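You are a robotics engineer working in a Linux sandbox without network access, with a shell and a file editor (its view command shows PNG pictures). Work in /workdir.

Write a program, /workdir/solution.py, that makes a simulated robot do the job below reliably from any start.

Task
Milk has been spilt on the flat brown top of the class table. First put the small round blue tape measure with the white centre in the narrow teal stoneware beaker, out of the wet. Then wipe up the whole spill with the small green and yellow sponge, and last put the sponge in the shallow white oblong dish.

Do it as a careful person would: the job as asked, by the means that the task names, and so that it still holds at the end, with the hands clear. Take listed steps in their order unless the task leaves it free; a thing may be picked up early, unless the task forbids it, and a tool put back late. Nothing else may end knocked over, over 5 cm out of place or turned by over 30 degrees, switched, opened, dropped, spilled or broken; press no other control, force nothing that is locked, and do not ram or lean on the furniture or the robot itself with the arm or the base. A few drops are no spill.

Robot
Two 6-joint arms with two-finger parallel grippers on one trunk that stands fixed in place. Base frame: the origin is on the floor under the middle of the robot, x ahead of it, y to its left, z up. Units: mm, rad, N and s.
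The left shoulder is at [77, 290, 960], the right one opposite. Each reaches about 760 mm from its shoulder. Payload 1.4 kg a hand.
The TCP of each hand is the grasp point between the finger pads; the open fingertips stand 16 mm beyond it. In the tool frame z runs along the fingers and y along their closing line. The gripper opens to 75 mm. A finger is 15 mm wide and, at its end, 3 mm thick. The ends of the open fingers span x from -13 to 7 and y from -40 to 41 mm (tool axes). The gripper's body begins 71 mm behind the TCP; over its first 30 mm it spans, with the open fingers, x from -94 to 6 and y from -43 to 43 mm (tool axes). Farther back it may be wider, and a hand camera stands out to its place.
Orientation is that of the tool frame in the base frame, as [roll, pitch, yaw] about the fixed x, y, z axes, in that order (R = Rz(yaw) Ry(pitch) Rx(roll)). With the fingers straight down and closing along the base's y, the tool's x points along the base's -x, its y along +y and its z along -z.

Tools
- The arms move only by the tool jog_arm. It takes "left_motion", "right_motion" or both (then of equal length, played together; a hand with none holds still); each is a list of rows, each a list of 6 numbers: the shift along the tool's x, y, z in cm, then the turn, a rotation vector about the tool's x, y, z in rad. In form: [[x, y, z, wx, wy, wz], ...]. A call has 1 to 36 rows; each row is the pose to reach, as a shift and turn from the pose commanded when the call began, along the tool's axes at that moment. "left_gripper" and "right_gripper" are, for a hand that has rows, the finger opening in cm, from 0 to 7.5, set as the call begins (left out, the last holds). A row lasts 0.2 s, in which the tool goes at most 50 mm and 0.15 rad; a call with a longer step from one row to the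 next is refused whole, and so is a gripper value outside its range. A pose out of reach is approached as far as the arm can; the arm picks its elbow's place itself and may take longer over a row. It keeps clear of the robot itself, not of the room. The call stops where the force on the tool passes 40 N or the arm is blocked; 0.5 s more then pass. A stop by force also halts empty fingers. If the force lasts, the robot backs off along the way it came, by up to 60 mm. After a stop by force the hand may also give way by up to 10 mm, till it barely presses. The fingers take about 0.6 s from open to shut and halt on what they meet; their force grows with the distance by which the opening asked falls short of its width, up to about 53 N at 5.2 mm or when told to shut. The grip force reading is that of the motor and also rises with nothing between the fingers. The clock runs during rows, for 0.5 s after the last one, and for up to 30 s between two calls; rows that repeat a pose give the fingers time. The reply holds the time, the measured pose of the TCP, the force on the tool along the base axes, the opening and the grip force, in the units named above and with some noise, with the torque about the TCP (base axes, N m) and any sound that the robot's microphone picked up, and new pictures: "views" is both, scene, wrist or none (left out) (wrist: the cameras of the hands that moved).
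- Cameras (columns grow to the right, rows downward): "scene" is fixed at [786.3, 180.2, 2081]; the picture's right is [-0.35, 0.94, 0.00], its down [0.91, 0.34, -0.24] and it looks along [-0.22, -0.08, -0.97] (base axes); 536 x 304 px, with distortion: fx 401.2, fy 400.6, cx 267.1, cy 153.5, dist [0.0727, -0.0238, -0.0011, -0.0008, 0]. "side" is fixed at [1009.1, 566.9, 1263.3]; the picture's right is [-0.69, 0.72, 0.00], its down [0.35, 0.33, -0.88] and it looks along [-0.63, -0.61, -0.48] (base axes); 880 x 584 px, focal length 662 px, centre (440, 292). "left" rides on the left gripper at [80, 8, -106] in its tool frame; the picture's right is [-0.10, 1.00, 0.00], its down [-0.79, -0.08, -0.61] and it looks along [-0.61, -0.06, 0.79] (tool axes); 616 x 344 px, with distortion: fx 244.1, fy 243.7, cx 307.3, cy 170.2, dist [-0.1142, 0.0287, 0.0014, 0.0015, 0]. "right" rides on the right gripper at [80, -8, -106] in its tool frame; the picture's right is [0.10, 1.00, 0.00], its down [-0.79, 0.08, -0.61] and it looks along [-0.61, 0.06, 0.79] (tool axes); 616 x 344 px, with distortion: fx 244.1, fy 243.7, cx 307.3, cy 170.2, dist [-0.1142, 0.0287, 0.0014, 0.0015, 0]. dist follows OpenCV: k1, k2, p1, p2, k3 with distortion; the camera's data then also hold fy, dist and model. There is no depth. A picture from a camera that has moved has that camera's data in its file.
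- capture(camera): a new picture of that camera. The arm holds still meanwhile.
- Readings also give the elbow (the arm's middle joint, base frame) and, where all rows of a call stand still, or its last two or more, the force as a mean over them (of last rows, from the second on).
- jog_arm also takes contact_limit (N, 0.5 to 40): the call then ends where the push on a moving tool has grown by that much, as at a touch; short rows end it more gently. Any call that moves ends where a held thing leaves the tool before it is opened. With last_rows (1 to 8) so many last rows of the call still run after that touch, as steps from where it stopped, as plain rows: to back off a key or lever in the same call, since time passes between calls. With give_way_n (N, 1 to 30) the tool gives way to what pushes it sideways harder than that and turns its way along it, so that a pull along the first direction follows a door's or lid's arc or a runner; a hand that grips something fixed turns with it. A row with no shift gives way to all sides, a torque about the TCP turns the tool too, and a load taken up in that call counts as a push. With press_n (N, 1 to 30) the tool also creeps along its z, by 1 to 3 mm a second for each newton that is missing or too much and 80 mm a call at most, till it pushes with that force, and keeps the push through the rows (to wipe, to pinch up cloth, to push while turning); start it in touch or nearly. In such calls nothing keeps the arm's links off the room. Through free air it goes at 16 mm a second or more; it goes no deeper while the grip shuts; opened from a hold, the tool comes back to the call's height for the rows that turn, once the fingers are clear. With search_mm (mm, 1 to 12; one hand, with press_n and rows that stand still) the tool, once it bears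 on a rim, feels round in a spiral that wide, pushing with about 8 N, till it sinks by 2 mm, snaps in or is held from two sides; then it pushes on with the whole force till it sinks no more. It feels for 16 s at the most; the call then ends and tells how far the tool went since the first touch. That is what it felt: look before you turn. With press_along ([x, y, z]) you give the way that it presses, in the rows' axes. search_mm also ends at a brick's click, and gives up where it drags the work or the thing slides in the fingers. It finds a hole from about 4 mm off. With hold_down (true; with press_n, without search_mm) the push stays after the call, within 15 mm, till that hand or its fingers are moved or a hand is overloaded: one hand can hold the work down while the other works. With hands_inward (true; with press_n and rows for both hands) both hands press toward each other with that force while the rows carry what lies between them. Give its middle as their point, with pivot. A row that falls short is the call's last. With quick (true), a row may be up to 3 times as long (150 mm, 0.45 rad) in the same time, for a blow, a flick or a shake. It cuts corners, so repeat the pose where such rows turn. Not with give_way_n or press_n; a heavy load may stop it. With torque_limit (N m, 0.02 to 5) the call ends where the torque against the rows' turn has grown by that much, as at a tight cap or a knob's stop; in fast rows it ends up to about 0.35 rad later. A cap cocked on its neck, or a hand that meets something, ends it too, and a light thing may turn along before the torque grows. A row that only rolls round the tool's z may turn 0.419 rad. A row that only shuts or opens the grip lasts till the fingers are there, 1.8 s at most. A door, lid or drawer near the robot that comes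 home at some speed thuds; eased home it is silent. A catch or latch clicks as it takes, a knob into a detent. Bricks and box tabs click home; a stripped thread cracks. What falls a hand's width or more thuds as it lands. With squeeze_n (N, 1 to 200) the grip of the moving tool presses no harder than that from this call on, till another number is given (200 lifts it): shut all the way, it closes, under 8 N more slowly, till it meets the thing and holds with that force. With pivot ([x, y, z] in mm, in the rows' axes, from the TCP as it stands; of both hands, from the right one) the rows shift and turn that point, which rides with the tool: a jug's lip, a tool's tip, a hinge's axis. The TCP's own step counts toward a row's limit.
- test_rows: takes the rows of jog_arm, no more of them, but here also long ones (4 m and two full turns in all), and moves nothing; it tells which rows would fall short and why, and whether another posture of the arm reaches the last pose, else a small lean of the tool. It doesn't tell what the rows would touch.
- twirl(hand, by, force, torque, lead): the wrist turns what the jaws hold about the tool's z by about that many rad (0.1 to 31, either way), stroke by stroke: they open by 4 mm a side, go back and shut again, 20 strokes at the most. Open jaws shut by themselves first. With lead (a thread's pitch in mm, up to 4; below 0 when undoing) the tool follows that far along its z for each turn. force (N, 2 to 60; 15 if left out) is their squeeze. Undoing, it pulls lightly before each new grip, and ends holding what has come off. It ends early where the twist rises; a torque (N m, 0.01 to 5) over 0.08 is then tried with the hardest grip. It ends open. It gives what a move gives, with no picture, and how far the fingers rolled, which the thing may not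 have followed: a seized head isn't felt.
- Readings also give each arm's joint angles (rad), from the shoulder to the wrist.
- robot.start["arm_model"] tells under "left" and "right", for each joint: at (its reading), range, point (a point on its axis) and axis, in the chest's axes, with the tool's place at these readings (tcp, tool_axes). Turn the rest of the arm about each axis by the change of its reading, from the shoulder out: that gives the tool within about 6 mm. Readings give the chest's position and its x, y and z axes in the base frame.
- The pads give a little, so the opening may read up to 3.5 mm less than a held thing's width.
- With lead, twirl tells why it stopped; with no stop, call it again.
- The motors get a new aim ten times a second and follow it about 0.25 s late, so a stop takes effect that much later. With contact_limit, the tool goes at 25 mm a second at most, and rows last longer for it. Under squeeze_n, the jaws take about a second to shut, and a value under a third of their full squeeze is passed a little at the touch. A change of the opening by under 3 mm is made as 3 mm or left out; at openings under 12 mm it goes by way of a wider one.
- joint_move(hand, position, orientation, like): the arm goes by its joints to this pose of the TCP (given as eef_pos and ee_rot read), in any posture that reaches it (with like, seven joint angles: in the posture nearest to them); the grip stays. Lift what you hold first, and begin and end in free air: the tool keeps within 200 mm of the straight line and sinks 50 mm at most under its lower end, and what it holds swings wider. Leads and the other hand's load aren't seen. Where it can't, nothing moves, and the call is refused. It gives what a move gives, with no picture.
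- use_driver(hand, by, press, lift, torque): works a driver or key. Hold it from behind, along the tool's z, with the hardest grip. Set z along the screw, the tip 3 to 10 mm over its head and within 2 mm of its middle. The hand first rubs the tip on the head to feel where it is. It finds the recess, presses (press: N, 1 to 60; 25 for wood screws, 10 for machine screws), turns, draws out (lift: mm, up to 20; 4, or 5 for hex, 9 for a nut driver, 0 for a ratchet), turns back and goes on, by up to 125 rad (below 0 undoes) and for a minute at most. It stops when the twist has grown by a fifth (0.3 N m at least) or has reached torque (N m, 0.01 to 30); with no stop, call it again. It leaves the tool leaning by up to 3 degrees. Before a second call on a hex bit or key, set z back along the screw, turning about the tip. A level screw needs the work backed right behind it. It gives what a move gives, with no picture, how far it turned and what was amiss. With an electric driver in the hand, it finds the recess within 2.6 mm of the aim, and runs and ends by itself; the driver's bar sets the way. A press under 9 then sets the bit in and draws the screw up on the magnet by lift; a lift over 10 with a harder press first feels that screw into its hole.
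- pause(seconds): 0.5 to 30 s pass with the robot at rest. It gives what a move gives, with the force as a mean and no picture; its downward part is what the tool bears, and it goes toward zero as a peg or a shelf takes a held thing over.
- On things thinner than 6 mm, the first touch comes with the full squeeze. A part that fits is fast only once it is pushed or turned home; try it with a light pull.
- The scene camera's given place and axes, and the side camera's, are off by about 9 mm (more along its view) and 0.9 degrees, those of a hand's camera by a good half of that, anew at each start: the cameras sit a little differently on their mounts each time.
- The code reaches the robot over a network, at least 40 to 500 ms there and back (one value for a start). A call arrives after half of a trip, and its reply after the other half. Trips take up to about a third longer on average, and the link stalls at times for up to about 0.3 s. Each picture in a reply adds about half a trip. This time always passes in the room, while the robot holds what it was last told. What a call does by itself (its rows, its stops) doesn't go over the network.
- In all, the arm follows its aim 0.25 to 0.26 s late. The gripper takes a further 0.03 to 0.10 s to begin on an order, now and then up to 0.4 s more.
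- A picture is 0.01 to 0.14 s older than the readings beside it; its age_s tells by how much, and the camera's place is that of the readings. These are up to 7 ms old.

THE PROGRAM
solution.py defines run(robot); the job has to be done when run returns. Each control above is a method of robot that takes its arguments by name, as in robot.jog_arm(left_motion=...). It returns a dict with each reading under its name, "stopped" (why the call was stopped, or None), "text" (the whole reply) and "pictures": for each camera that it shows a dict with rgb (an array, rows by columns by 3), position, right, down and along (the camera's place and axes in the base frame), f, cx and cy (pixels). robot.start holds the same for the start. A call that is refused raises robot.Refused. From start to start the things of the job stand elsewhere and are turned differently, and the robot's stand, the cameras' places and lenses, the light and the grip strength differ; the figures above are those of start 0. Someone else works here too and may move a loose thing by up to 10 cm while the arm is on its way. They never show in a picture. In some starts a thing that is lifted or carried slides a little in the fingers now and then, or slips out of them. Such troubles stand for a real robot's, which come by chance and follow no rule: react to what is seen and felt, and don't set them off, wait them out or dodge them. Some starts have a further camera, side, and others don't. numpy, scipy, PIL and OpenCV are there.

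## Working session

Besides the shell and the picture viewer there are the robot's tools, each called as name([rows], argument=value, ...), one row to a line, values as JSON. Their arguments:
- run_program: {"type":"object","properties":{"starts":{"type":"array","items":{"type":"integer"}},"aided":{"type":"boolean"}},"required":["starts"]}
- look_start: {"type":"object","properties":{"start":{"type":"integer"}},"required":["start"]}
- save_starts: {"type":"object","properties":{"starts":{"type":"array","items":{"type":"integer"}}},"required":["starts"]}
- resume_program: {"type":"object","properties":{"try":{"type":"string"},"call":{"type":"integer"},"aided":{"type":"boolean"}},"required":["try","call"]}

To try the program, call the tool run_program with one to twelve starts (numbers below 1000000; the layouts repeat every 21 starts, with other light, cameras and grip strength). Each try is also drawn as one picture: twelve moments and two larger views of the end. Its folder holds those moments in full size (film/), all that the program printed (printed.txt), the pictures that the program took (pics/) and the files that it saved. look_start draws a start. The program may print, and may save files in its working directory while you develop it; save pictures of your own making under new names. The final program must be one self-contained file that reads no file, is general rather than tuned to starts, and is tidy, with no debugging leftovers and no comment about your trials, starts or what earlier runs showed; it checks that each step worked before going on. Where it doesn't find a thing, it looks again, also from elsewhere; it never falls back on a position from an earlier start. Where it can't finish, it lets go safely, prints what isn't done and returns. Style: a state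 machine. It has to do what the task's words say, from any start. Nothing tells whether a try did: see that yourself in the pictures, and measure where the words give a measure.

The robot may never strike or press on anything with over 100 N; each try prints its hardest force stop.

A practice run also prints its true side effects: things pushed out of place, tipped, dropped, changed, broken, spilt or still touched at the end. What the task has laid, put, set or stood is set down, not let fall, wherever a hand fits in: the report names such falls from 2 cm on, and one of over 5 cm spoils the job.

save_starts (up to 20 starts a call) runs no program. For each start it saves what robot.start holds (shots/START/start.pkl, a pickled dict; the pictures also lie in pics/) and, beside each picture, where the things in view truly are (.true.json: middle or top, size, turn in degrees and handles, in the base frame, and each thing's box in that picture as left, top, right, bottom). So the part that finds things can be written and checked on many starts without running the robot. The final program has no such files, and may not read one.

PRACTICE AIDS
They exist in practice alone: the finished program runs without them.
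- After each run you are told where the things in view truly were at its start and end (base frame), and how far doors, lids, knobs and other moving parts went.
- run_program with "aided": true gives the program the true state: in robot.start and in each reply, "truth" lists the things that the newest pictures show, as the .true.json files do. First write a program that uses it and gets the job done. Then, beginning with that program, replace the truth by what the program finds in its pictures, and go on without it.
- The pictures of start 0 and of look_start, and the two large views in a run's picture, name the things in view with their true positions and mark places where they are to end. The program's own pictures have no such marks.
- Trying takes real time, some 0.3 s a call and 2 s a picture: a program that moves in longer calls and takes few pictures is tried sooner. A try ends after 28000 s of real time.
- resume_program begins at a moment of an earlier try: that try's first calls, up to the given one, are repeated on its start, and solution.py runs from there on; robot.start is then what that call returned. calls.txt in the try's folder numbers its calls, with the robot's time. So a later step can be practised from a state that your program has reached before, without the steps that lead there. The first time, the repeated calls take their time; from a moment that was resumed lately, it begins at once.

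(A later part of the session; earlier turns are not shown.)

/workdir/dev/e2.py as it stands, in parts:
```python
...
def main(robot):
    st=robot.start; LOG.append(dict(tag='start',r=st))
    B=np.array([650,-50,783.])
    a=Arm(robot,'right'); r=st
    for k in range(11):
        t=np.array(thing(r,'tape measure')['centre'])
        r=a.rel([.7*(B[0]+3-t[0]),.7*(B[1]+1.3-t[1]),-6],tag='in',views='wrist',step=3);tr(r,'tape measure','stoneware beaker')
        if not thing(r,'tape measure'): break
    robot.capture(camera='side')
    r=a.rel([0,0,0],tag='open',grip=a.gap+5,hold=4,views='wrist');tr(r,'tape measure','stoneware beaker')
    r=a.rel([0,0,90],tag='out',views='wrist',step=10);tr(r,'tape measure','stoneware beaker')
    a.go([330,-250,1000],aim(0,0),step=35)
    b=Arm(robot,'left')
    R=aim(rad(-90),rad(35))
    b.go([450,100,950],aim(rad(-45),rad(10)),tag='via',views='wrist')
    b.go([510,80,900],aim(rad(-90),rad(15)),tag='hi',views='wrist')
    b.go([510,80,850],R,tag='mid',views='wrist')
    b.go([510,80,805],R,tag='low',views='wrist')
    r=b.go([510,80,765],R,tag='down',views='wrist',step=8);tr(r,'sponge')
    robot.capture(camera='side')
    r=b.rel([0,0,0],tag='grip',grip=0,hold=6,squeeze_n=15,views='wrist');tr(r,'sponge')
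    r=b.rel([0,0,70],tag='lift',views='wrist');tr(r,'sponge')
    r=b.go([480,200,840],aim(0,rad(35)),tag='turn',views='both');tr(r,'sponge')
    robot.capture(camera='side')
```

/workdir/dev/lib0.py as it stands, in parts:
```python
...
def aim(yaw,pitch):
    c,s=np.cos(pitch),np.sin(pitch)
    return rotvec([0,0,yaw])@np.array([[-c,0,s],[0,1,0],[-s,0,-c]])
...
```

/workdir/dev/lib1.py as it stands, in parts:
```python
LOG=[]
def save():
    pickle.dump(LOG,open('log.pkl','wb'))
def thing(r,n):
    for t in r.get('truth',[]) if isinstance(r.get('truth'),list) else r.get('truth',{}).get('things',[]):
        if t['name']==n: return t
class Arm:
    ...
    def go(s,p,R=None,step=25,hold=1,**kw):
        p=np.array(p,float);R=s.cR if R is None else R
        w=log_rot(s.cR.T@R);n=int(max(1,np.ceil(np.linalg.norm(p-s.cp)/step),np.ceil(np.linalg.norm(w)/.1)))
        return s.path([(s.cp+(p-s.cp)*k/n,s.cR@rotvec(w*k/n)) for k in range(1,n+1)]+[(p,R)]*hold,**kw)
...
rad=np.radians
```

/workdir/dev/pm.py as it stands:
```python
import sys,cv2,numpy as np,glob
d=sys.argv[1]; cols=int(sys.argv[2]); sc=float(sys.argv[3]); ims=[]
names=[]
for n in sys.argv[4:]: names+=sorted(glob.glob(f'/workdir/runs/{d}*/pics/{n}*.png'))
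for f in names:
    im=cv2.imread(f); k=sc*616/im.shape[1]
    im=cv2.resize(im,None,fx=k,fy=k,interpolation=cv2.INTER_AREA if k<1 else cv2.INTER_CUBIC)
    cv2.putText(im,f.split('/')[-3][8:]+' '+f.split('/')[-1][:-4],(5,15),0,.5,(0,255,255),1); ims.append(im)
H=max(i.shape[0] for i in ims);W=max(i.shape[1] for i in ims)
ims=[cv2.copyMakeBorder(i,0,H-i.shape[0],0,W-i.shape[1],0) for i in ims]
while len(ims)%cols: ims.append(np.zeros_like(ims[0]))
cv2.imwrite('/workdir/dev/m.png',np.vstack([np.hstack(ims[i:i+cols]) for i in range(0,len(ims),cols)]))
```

```bash
cd /workdir; head -34 runs/004_start0/printed.txt | cut -c1-150 | paste - - - | sed 's/  */ /g; s/foot_top_z//g; s/stoneware//; s/centre//g'; ls runs/004_start0/pics/*.png | xargs -n1 basename | tr '\n' ' '
```

```text
29.6 in p [647.5 -49.5 872.7] p-c [ 0.9 0.1 11.3] dR [ 0.4 -0.9 -0. ] F [-7.3 -4. -0.4] gap 52.6 21.1 	 tape measure {'': [653.0, -48.0, 854.0], 'yaw': -139.0, 'tilt': 27, '': [833.0, 876.0]}	  beaker {'': [650.0, -50.0, 783.0], 'yaw': 0.0, 'tilt': 0, '': [740.0, 826.0]}
31.3 in p [647.5 -49.2 867.4] p-c [ 0.9 0.9 12. ] dR [ 0.3 -0.8 0. ] F [1.9 0.4 1.3] gap 52.6 20.6 	 tape measure {'': [653.0, -48.0, 848.0], 'yaw': -139.0, 'tilt': 27, '': [827.0, 870.0]}	  beaker {'': [650.0, -50.0, 783.0], 'yaw': 0.0, 'tilt': 0, '': [740.0, 826.0]}
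32.9 in p [646.9 -49.2 856.1] p-c [0.3 1.4 6.7] dR [ 0.2 -0.5 -0. ] F [3.6 0.6 0.6] gap 52.6 20.5 	 tape measure {'': [652.0, -48.0, 837.0], 'yaw': -139.0, 'tilt': 27, '': [816.0, 858.0]}	  beaker {'': [650.0, -50.0, 783.0], 'yaw': 0.0, 'tilt': 0, '': [740.0, 826.0]}
34.6 in p [647.9 -49.5 856. ] p-c [ 0.6 1.6 12.6] dR [ 0.3 -0.8 -0.1] F [-4.9 -1.2 -0.1] gap 52.6 21.1 	 tape measure {'': [653.0, -48.0, 837.0], 'yaw': -139.0, 'tilt': 27, '': [816.0, 859.0]}	  beaker {'': [650.0, -50.0, 783.0], 'yaw': 0.0, 'tilt': 0, '': [740.0, 826.0]}
36.3 in p [649.5 -49.4 852.2] p-c [ 2.2 2.2 14.8] dR [ 0.5 -1.1 -0.1] F [2.8 0.6 1.5] gap 52.6 20.6 	 tape measure {'': [654.0, -47.0, 834.0], 'yaw': -139.0, 'tilt': 28, '': [812.0, 855.0]}	  beaker {'': [650.0, -50.0, 783.0], 'yaw': 0.0, 'tilt': 0, '': [740.0, 826.0]}
38.0 in p [649.3 -49.5 845.9] p-c [ 2.7 3.2 14.5] dR [ 0.5 -1.1 -0.1] F [2. 0.3 0.9] gap 52.6 21.1 	 tape measure {'': [654.0, -47.0, 827.0], 'yaw': -139.0, 'tilt': 28, '': [806.0, 849.0]}	  beaker {'': [650.0, -50.0, 783.0], 'yaw': 0.0, 'tilt': 0, '': [740.0, 826.0]}
39.6 in p [646.8 -51. 834. ] p-c [0.9 2.9 8.6] dR [ 0.3 -0.6 -0.1] F [2.7 1.2 1.1] gap 52.6 20.6 	 tape measure {'': [651.0, -48.0, 815.0], 'yaw': -139.0, 'tilt': 27, '': [794.0, 836.0]}	  beaker {'': [650.0, -50.0, 783.0], 'yaw': 0.0, 'tilt': 0, '': [740.0, 826.0]}
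41.4 in p [648.3 -50.8 833.3] p-c [ 1. 3.6 13.9] dR [ 0.4 -1. -0.2] F [-1. -0.1 1.6] gap 52.6 21.0 	 tape measure {'': [653.0, -48.0, 815.0], 'yaw': -139.0, 'tilt': 27, '': [793.0, 837.0]}	  beaker {'': [650.0, -50.0, 783.0], 'yaw': 0.0, 'tilt': 0, '': [740.0, 826.0]}
43.0 in p [650.3 -50.3 830.2] p-c [ 3. 4.6 16.8] dR [ 0.7 -1.6 -0.2] F [0.9 0.1 1.8] gap 52.6 20.8 	 tape measure {'': [655.0, -47.0, 812.0], 'yaw': -139.0, 'tilt': 28, '': [790.0, 834.0]}	  beaker {'': [650.0, -50.0, 783.0], 'yaw': 0.0, 'tilt': 0, '': [740.0, 826.0]}
44.7 in p [653.2 -52.1 827. ] p-c [ 7.3 4. 19.6] dR [ 0.9 -2.3 -0.4] F [4.3 2.4 2.7] gap 52.6 21.3 	 tape measure {'': [658.0, -49.0, 809.0], 'yaw': -139.0, 'tilt': 29, '': [786.0, 831.0]}	  beaker {'': [650.0, -50.0, 783.0], 'yaw': 0.0, 'tilt': 0, '': [740.0, 826.0]}
46.4 in p [652.8 -50.4 826.5] p-c [10.4 5.5 25.1] dR [ 1.3 -3. -0.3] F [6.7 2.2 2.4] gap 52.6 20.9 	 tape measure {'': [659.0, -49.0, 809.0], 'yaw': -139.0, 'tilt': 30, '': [786.0, 831.0]}	  beaker {'': [650.0, -50.0, 783.0], 'yaw': 0.0, 'tilt': 0, '': [740.0, 826.0]}
48.6 open p [654.6 -48.1 830.1] p-c [12.2 7.8 28.7] dR [ 1.9 -3.4 -0.4] F [2.5 1.2 4.4] gap 56.3 0.0 		
019_right.png 020_right.png 022_right.png 023_right.png 024_right.png 026_right.png 027_right.png 028_right.png 030_right.png 031_right.png 032_right.png 034_right.png 035_side.png 036_right.png 037_right.png 040_left.png 042_left.png 043_left.png 044_left.png 046_left.png 047_side.png 048_left.png 050_left.png 051_left.png 051_scene.png 052_side.png 
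```

```bash
cd /workdir; python3 dev/pm.py 004 3 0.9 028_r 034_r 040_l 042_l 043_l 044_l 046_l 048_l 051_l;  python3 - <<'E'
import cv2,numpy as np
m=cv2.imread('/workdir/dev/m.png')
d='/workdir/runs/004_start0/pics/'
f=lambda n,x,y,k:cv2.resize(cv2.imread(d+n)[y:y+int(310/k),x:x+int(554/k)],(554,310),interpolation=cv2.INTER_CUBIC)
row=np.hstack([f('035_side.png',130,230,1.7),f('047_side.png',250,200,1.3),f('052_side.png',280,200,1.2)]); cv2.imwrite('/workdir/dev/m.png',np.vstack([m,row]))
E
```

```text
(no output)
```

View /workdir/dev/m.png

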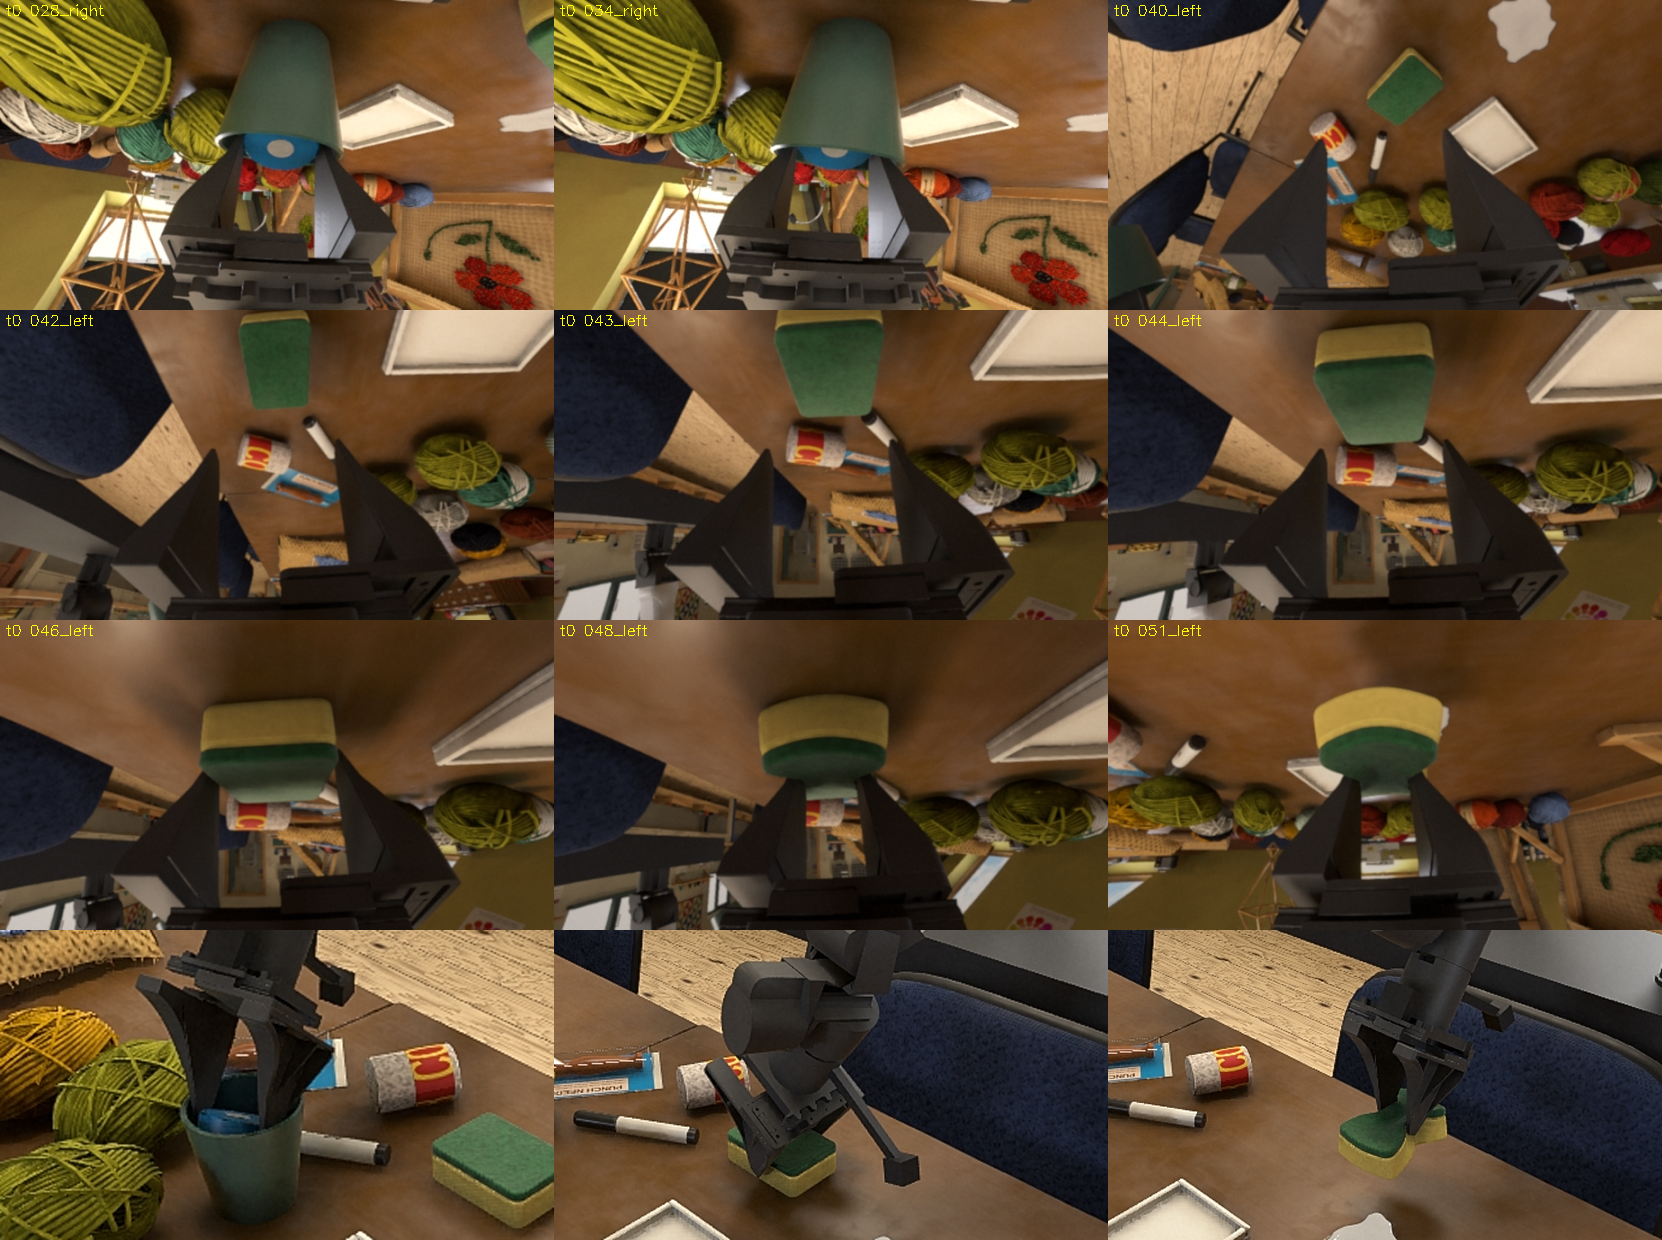

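```bash
cd /workdir/dev; tail -3 ../runs/004_start0/calls.txt; cat > e3.py <<'E'
def run(robot):
    try: main(robot)
    finally: save()
def tr(r,*ns):
    for n in ns:
        t=thing(r,n)
        if t: print('     ',n,t['centre'],np.array(t['corners'])[:,2],t['top_z'])
def main(robot):
    st=robot.start; LOG.append(dict(tag='start',r=st))
    b=Arm(robot,'left')
    R=aim(0,rad(35))
    r=b.go([560,160,800],R,tag='over',views='wrist');tr(r,'sponge')
    for z in (775,765,755,745):
        r=b.go([560,160,z],tag='down',step=5,hold=3,views='wrist');tr(r,'sponge')
    r=b.go([560,230,745],tag='stroke',step=10,views='wrist');tr(r,'sponge')
    robot.capture(camera='side')
    r=b.go([560,310,745],tag='stroke',step=10,views='both');tr(r,'sponge')
    robot.capture(camera='side')
    r=b.go([560,310,850],tag='up',step=15,views='both');tr(r,'sponge')
    robot.capture(camera='side')
E
cat lib0.py lib1.py e3.py > ../solution.py
```

```text
37 73.3 s jog_arm
38 77.6 s jog_arm
39 78.1 s capture
```

resume_program(try="004_start0", call=38, aided=true)

```text
start 0: the program ran to its end; ended at 97 s after 11 calls; force stops 0; side effects: pin bowl tipped; pin bowl was pushed out of place; pin bowl is still touched; sponge is still touched; picture: runs/005_start0/film.png
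truly, at the start (base frame, mm): tape measure middle [394.0, -165.0, 748.0], turned -143.0 degrees; stoneware beaker middle [650.0, -50.0, 783.0], turned 0.0 degrees; sponge middle [510.0, 70.0, 756.0]; wool soap dish top [710.0, 100.0, 746.0], turned 0.0 degrees; cotton reel middle [479.0, -67.0, 763.0], turned -25.0 degrees; punch needle pack middle [552.0, -211.0, 752.0], turned -35.0 degrees; marker pen middle [585.0, -73.0, 749.0], turned -60.0 degrees; yarn ball middle [674.0, -175.0, 780.0], turned 10.0 degrees
truly, at the end (base frame, mm): stoneware beaker middle [303.0, -250.0, 971.0], turned -23.0 degrees; sponge middle [567.0, 310.0, 824.0]; wool soap dish top [710.0, 100.0, 746.0], turned 0.0 degrees; wool soap dish middle [710.0, 100.0, 748.0], turned 0.0 degrees; punch needle pack middle [552.0, -211.0, 752.0], turned -35.0 degrees; cotton reel middle [479.0, -67.0, 763.0], turned -25.0 degrees; marker pen middle [577.0, -77.0, 748.0], turned -60.0 degrees; stacking chair middle [463.0, 150.0, 414.0], turned 90.0 degrees; yarn ball middle [674.0, -175.0, 780.0], turned 10.0 degrees; yarn ball middle [699.0, -285.0, 780.0], turned -15.0 degrees; yarn ball middle [971.0, 216.0, 780.0], turned 10.0 degrees; yarn ball middle [988.0, 409.0, 780.0], turned -50.0 degrees
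truly, parts that move: straw mobile turns from -90 (shut) to 90 (open) degrees: 0 at the start, 0 to 0 on the way, 0 at the end
79.6 over p [562.4 165.3 809.2] p-c [2.4 5.3 9.2] dR [-0.6 -1.1  0.6] F [-4.7  2.1  1.2] gap 30.8 9.1 
      sponge [574.0, 170.0, 789.0] [777. 779. 778. 776.] 809.0
82.1 down p [564.2 163.  788. ] p-c [ 4.2  3.  13. ] dR [-0.4 -1.   0.4] F [-0.4  0.9  1.9] gap 30.8 9.3 
      sponge [576.0, 168.0, 767.0] [755. 757. 756. 754.] 787.0
83.9 down p [565.1 162.1 779.5] p-c [ 5.1  2.1 14.5] dR [-0.4 -1.3  0.4] F [ 0.5 -0.3  1.9] gap 30.8 9.7 
      sponge [577.0, 167.0, 759.0] [747. 750. 749. 746.] 779.0
85.8 down p [566.8 161.3 775.5] p-c [ 6.8  1.3 20.5] dR [-0.4 -1.7  0.4] F [-2.9  1.8  5.1] gap 30.8 9.9 
      sponge [578.0, 167.0, 758.0] [745. 748. 747. 759.] 776.0
87.7 down p [568.8 160.9 771.1] p-c [ 8.8  0.9 26.1] dR [-0.5 -2.1  0.4] F [-5.8  1.2  8.1] gap 31.0 10.7 
      sponge [579.0, 166.0, 757.0] [744. 746. 745. 769.] 774.0
90.2 stroke p [579.9 208.1 771.1] p-c [ 19.9 -21.9  26.1] dR [-3.7 -5.  -1.3] F [ 4.1 -3.8  2.8] gap 31.0 9.9 
      sponge [592.0, 204.0, 757.0] [768. 768. 748. 748.] 776.0
93.2 stroke p [582.5 292.7 771. ] p-c [ 22.5 -17.3  26. ] dR [-3.  -5.6 -1.3] F [ 0.8 -2.8  2.2] gap 31.0 10.7 
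      sponge [595.0, 287.0, 757.0] [769. 767. 748. 749.] 776.0
96.2 up p [555.9 310.9 845. ] p-c [-4.1  0.9 -5. ] dR [-0.4  0.4  0.4] F [-0.2 -0.1 -1.5] gap 30.8 8.6 
      sponge [567.0, 310.0, 824.0] [811. 815. 815. 811.] 845.0
```

```bash
cd /workdir; ls runs/005_start0/pics/*.png | xargs -n1 basename | tr '\n' ' '; python3 - <<'E'
import cv2,numpy as np,glob
d='/workdir/runs/005_start0/pics/'
f=lambda n,x,y,k:cv2.resize(cv2.imread(n)[y:y+int(310/k),x:x+int(554/k)],(554,310),interpolation=cv2.INTER_CUBIC)
S=sorted(glob.glob(d+'*side.png'))[-3:];L=sorted(glob.glob(d+'*left.png'))[-3:];C=sorted(glob.glob(d+'*scene.png'))[-1]
cv2.imwrite('/workdir/dev/m.png',np.vstack([np.hstack([f(n,320,270,1.) for n in S]),np.hstack([f(L[0],0,0,.9),f(L[2],0,0,.9),f(C,200,120,3)])]))
E
```

```text
053_left.png 053_scene.png 054_left.png 055_left.png 056_left.png 058_left.png 059_left.png 060_left.png 062_side.png 063_left.png 063_scene.png 064_side.png 065_left.png 065_scene.png 066_side.png 
```

View /workdir/dev/m.png

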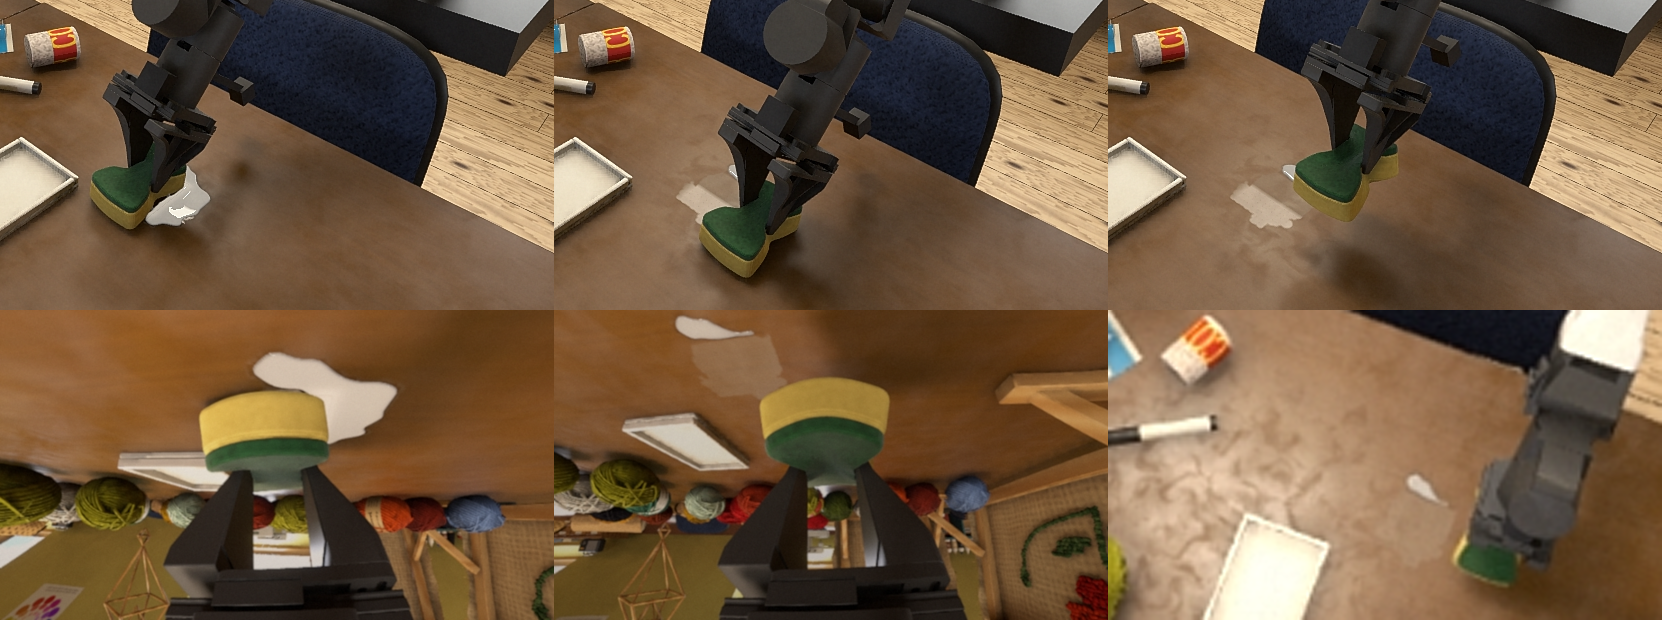

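```bash
cd /workdir/dev; tail -2 ../runs/005_start0/calls.txt; cat > e4.py <<'E'
def run(robot):
    try: main(robot)
    finally: save()
def tr(r,*ns):
    for n in ns:
        t=thing(r,n)
        if t: print('     ',n,t['centre'],np.array(t['corners'])[:,2],t['top_z'])
def main(robot):
    st=robot.start; LOG.append(dict(tag='start',r=st))
    b=Arm(robot,'left')
    R=aim(0,rad(35))
    for k,(y0,y1) in enumerate([(310,150),(150,320),(310,150),(150,320)]):
        b.go([540,y0,800],R,tag='over')
        r=b.go([540,y0,750],tag='down',step=8,hold=1)
        r=b.go([540,y1,750],tag='stroke',step=12,views='wrist');tr(r,'sponge')
        r=b.go([540,y1,830],tag='up',step=15)
        r=b.go([500,330,860],tag='away',views='both');tr(r,'sponge')
        robot.capture(camera='side')
E
cat lib0.py lib1.py e4.py > ../solution.py
```

```text
48 96.2 s jog_arm
49 96.6 s capture
```

resume_program(try="005_start0", call=48, aided=true)

```text
start 0: the program ran to its end; ended at 149 s after 24 calls; force stops 0; side effects: pin bowl tipped; pin bowl was pushed out of place; pin bowl is still touched; sponge is still touched; picture: runs/006_start0/film.png
truly, at the start (base frame, mm): tape measure middle [394.0, -165.0, 748.0], turned -143.0 degrees; stoneware beaker middle [650.0, -50.0, 783.0], turned 0.0 degrees; sponge middle [510.0, 70.0, 756.0]; wool soap dish top [710.0, 100.0, 746.0], turned 0.0 degrees; cotton reel middle [479.0, -67.0, 763.0], turned -25.0 degrees; punch needle pack middle [552.0, -211.0, 752.0], turned -35.0 degrees; marker pen middle [585.0, -73.0, 749.0], turned -60.0 degrees; yarn ball middle [674.0, -175.0, 780.0], turned 10.0 degrees
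truly, at the end (base frame, mm): stoneware beaker middle [303.0, -250.0, 971.0], turned -23.0 degrees; sponge middle [517.0, 330.0, 846.0]; wool soap dish top [710.0, 100.0, 746.0], turned 0.0 degrees; wool soap dish middle [710.0, 100.0, 748.0], turned 0.0 degrees; punch needle pack middle [552.0, -211.0, 752.0], turned -35.0 degrees; cotton reel middle [479.0, -67.0, 763.0], turned -25.0 degrees; marker pen middle [577.0, -77.0, 748.0], turned -60.0 degrees; stacking chair middle [463.0, 150.0, 414.0], turned 90.0 degrees; yarn ball middle [674.0, -175.0, 780.0], turned 10.0 degrees; yarn ball middle [699.0, -285.0, 780.0], turned -15.0 degrees
-c [10.8 -0.1 23.2] dR [ 0.  -2.2  0.1] F [-3.3  0.9  6.1] gap 31.0 9.9 
103.9 stroke p [556.7 162.3 775.2] p-c [16.7 12.3 25.2] dR [ 1.2 -4.   1.2] F [-3.1  3.9  4.1] gap 30.8 9.7 
      sponge [570.0, 171.0, 758.0] [749. 749. 757. 769.] 777.0
106.2 up p [542.1 155.3 827.7] p-c [ 2.1  5.3 -2.3] dR [ 1.2 -0.1  0.3] F [ 0.2  0.5 -1.5] gap 30.8 8.8 
108.7 away p [505.4 330.5 868.2] p-c [5.4 0.5 8.2] dR [ 0.5 -0.9  0.4] F [ 4.   0.2 -0.3] gap 30.8 9.2 
      sponge [517.0, 330.0, 848.0] [836. 838. 837. 835.] 868.0
111.9 over p [545.3 152.2 812. ] p-c [ 5.3  2.2 12. ] dR [ 0.  -1.4 -0.1] F [-4.3  2.1  0.9] gap 30.8 8.7 
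114.2 down p [550.1 151.1 775. ] p-c [10.1  1.1 25. ] dR [-0.3 -2.   0. ] F [-3.6  1.1  5.1] gap 31.0 10.4 
118.2 stroke p [560.6 308.  773.1] p-c [ 20.6 -12.   23.1] dR [-1.9 -4.3 -1.2] F [ 3.9 -2.8  1.8] gap 31.0 10.2 
      sponge [573.0, 303.0, 757.0] [769. 769. 749. 748.] 776.0
120.5 up p [541.8 319.2 830.9] p-c [ 1.8 -0.8  0.9] dR [-0.2 -0.1 -0. ] F [ 1.  -0.9 -1.9] gap 30.8 8.9 
122.0 away p [506.2 331.2 864.8] p-c [6.2 1.2 4.8] dR [ 0.4 -0.9  0.4] F [ 4.1 -0.7 -0.4] gap 30.8 9.0 
      sponge [518.0, 330.0, 845.0] [832. 835. 834. 832.] 865.0
124.1 over p [541.6 314.  811.7] p-c [ 1.6  4.  11.7] dR [ 0.2 -0.6  0. ] F [-4.7 -0.5  0.9] gap 30.8 8.7 
126.5 down p [551.1 312.9 774.4] p-c [11.1  2.9 24.4] dR [ 0.2 -2.1 -0.1] F [-1.1  0.4  5.8] gap 30.8 9.8 
130.4 stroke p [559.  161.9 775.5] p-c [19.  11.9 25.5] dR [ 1.3 -3.9  1.2] F [-4.   3.2  3. ] gap 30.8 9.5 
      sponge [572.0, 171.0, 758.0] [749. 749. 757. 769.] 777.0
132.7 up p [541.9 157.5 829.1] p-c [ 1.9  7.5 -0.9] dR [ 1.2 -0.1  0.3] F [ 1.1  0.4 -1.5] gap 30.8 8.7 
135.3 away p [505.1 332.  865.8] p-c [5.1 2.  5.8] dR [ 0.5 -0.7  0.6] F [ 4.2  0.6 -1.9] gap 30.8 9.1 
      sponge [517.0, 331.0, 846.0] [833. 836. 835. 833.] 866.0
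138.5 over p [543.2 153.2 812.9] p-c [ 3.2  3.2 12.9] dR [-0.  -1.4 -0.1] F [-4.3  1.8  0.6] gap 30.8 8.8 
140.8 down p [550.5 150.3 774.2] p-c [10.5  0.3 24.2] dR [-0.2 -2.1 -0. ] F [-3.3  2.1  3.9] gap 31.0 9.9 
144.9 stroke p [562.3 308.1 772.5] p-c [ 22.3 -11.9  22.5] dR [-2.1 -4.8 -1.3] F [ 0.9 -2.8  2.2] gap 31.0 10.1 
      sponge [575.0, 303.0, 757.0] [769. 768. 749. 748.] 776.0
147.1 up p [539.9 317.5 831.2] p-c [-0.1 -2.5  1.2] dR [-0.2 -0.   0.1] F [-0.5 -1.  -2.9] gap 30.8 8.8 
148.7 away p [505.  330.9 866.2] p-c [5.  0.9 6.2] dR [ 0.5 -0.9  0.4] F [ 3.8 -1.  -0.8] gap 30.8 9.0 
      sponge [517.0, 330.0, 846.0] [834. 836. 836. 833.] 867.0
```

```bash
cd /workdir; python3 - <<'E'
import cv2,numpy as np,glob
d='/workdir/runs/006_start0/pics/'
f=lambda n,x,y,k:cv2.resize(cv2.imread(n)[y:y+int(240/k),x:x+int(400/k)],(400,240),interpolation=cv2.INTER_CUBIC)
S=sorted(glob.glob(d+'*side.png'))[-4:];L=sorted(glob.glob(d+'*left.png'))[-7::2];C=sorted(glob.glob(d+'*scene.png'))[-4:]
cv2.imwrite('/workdir/dev/m.png',np.vstack([np.hstack([f(n,390,400,1.7) for n in S]),np.hstack([f(n,50,0,1.3) for n in L]),np.hstack([f(n,250,160,4) for n in C])]))
E
```

```text
(no output)
```

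View /workdir/dev/m.png

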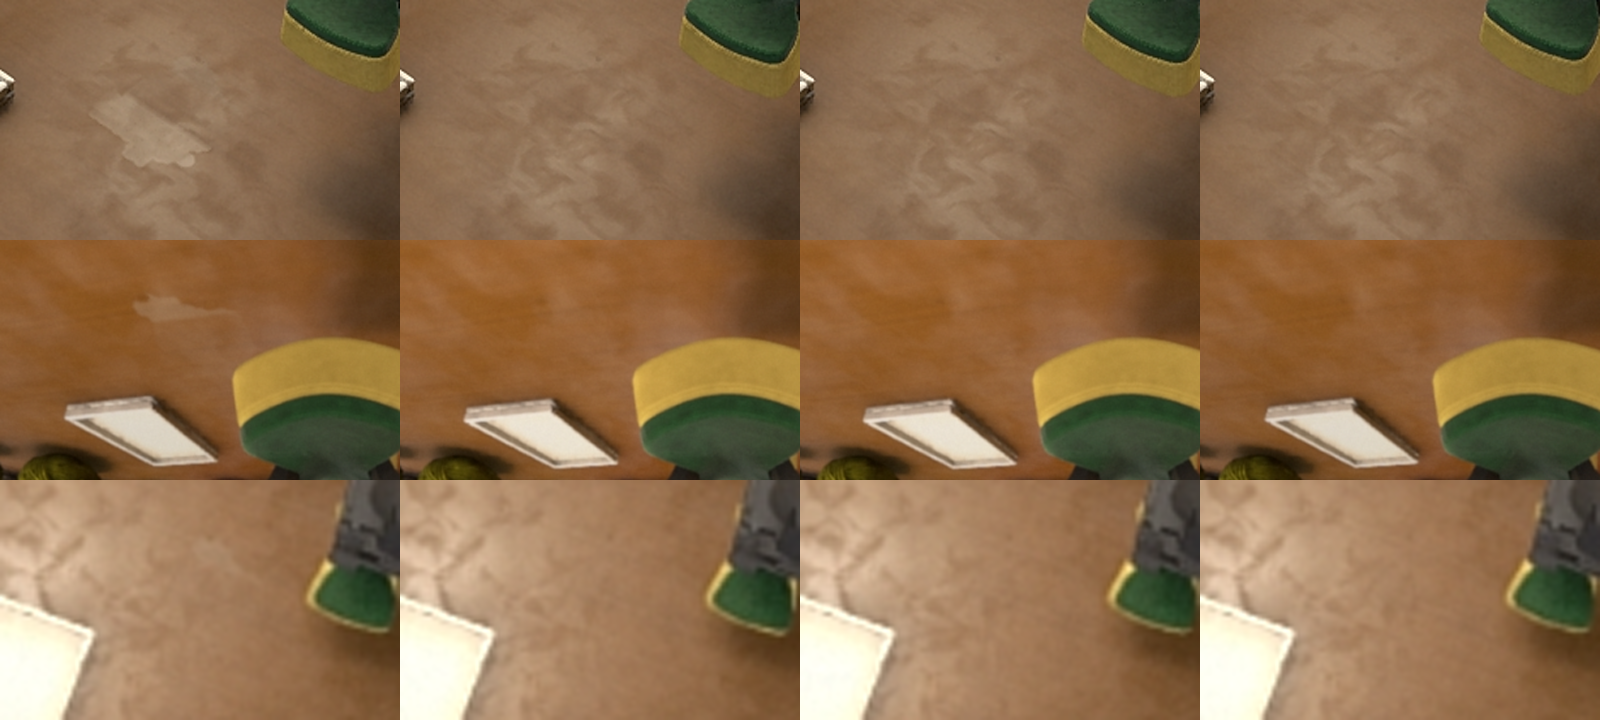

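```bash
cd /workdir/dev; cat > e5.py <<'E'
def run(robot):
    try: main(robot)
    finally: save()
def main(robot):
    st=robot.start; LOG.append(dict(tag='start',r=st))
    T=np.array(thing(st,'tape measure')['centre']);B=np.array(thing(st,'stoneware beaker')['centre']);S=np.array(thing(st,'sponge')['centre'])
    a=Arm(robot,'right');A=lambda y,p:aim(rad(y),rad(p))
    V=dict(views='wrist',step=30)
    a.go([T[0]-10,T[1],940],A(22,10),tag='t_hi',**V)
    a.go([T[0],T[1],860],tag='t_mid',**V)
    a.go([T[0],T[1],805],tag='t_low',**V)
    a.go([T[0],T[1],900],step=30)
    a.go([470,B[1]-60,920],A(23,10),tag='b_far',**V)
    a.go([560,B[1]-40,910],A(23,30),tag='b_pre',**V)
    a.go([B[0]-10,B[1]-4,895],A(23,43),tag='b_over',**V)
    a.go([B[0]-10,B[1]-4,875],A(23,43),tag='b_low',**V)
    a.go([330,-330,980],A(0,0),step=35)
    b=Arm(robot,'left')
    b.go([450,S[1]+60,940],A(-30,5),tag='s_far',**V)
    b.go([S[0],S[1]+70,880],A(-90,20),tag='s_hi',**V)
    b.go([S[0],S[1]+45,850],A(-90,38),tag='s_mid',**V)
    b.go([S[0],S[1]+15,820],tag='s_low',**V)
    b.go([490,S[1]+150,860],A(0,30),tag='w',**V)
    b.go([590,S[1]+30,850],A(0,38),tag='d_pre',**V)
    b.go([660,S[1]+30,820],A(0,46),tag='d_over',**V)
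    b.go([330,330,980],A(0,0),step=35,views='scene',tag='park')
E
cat lib0.py lib1.py e5.py > ../solution.py
```

```text
(no output)
```

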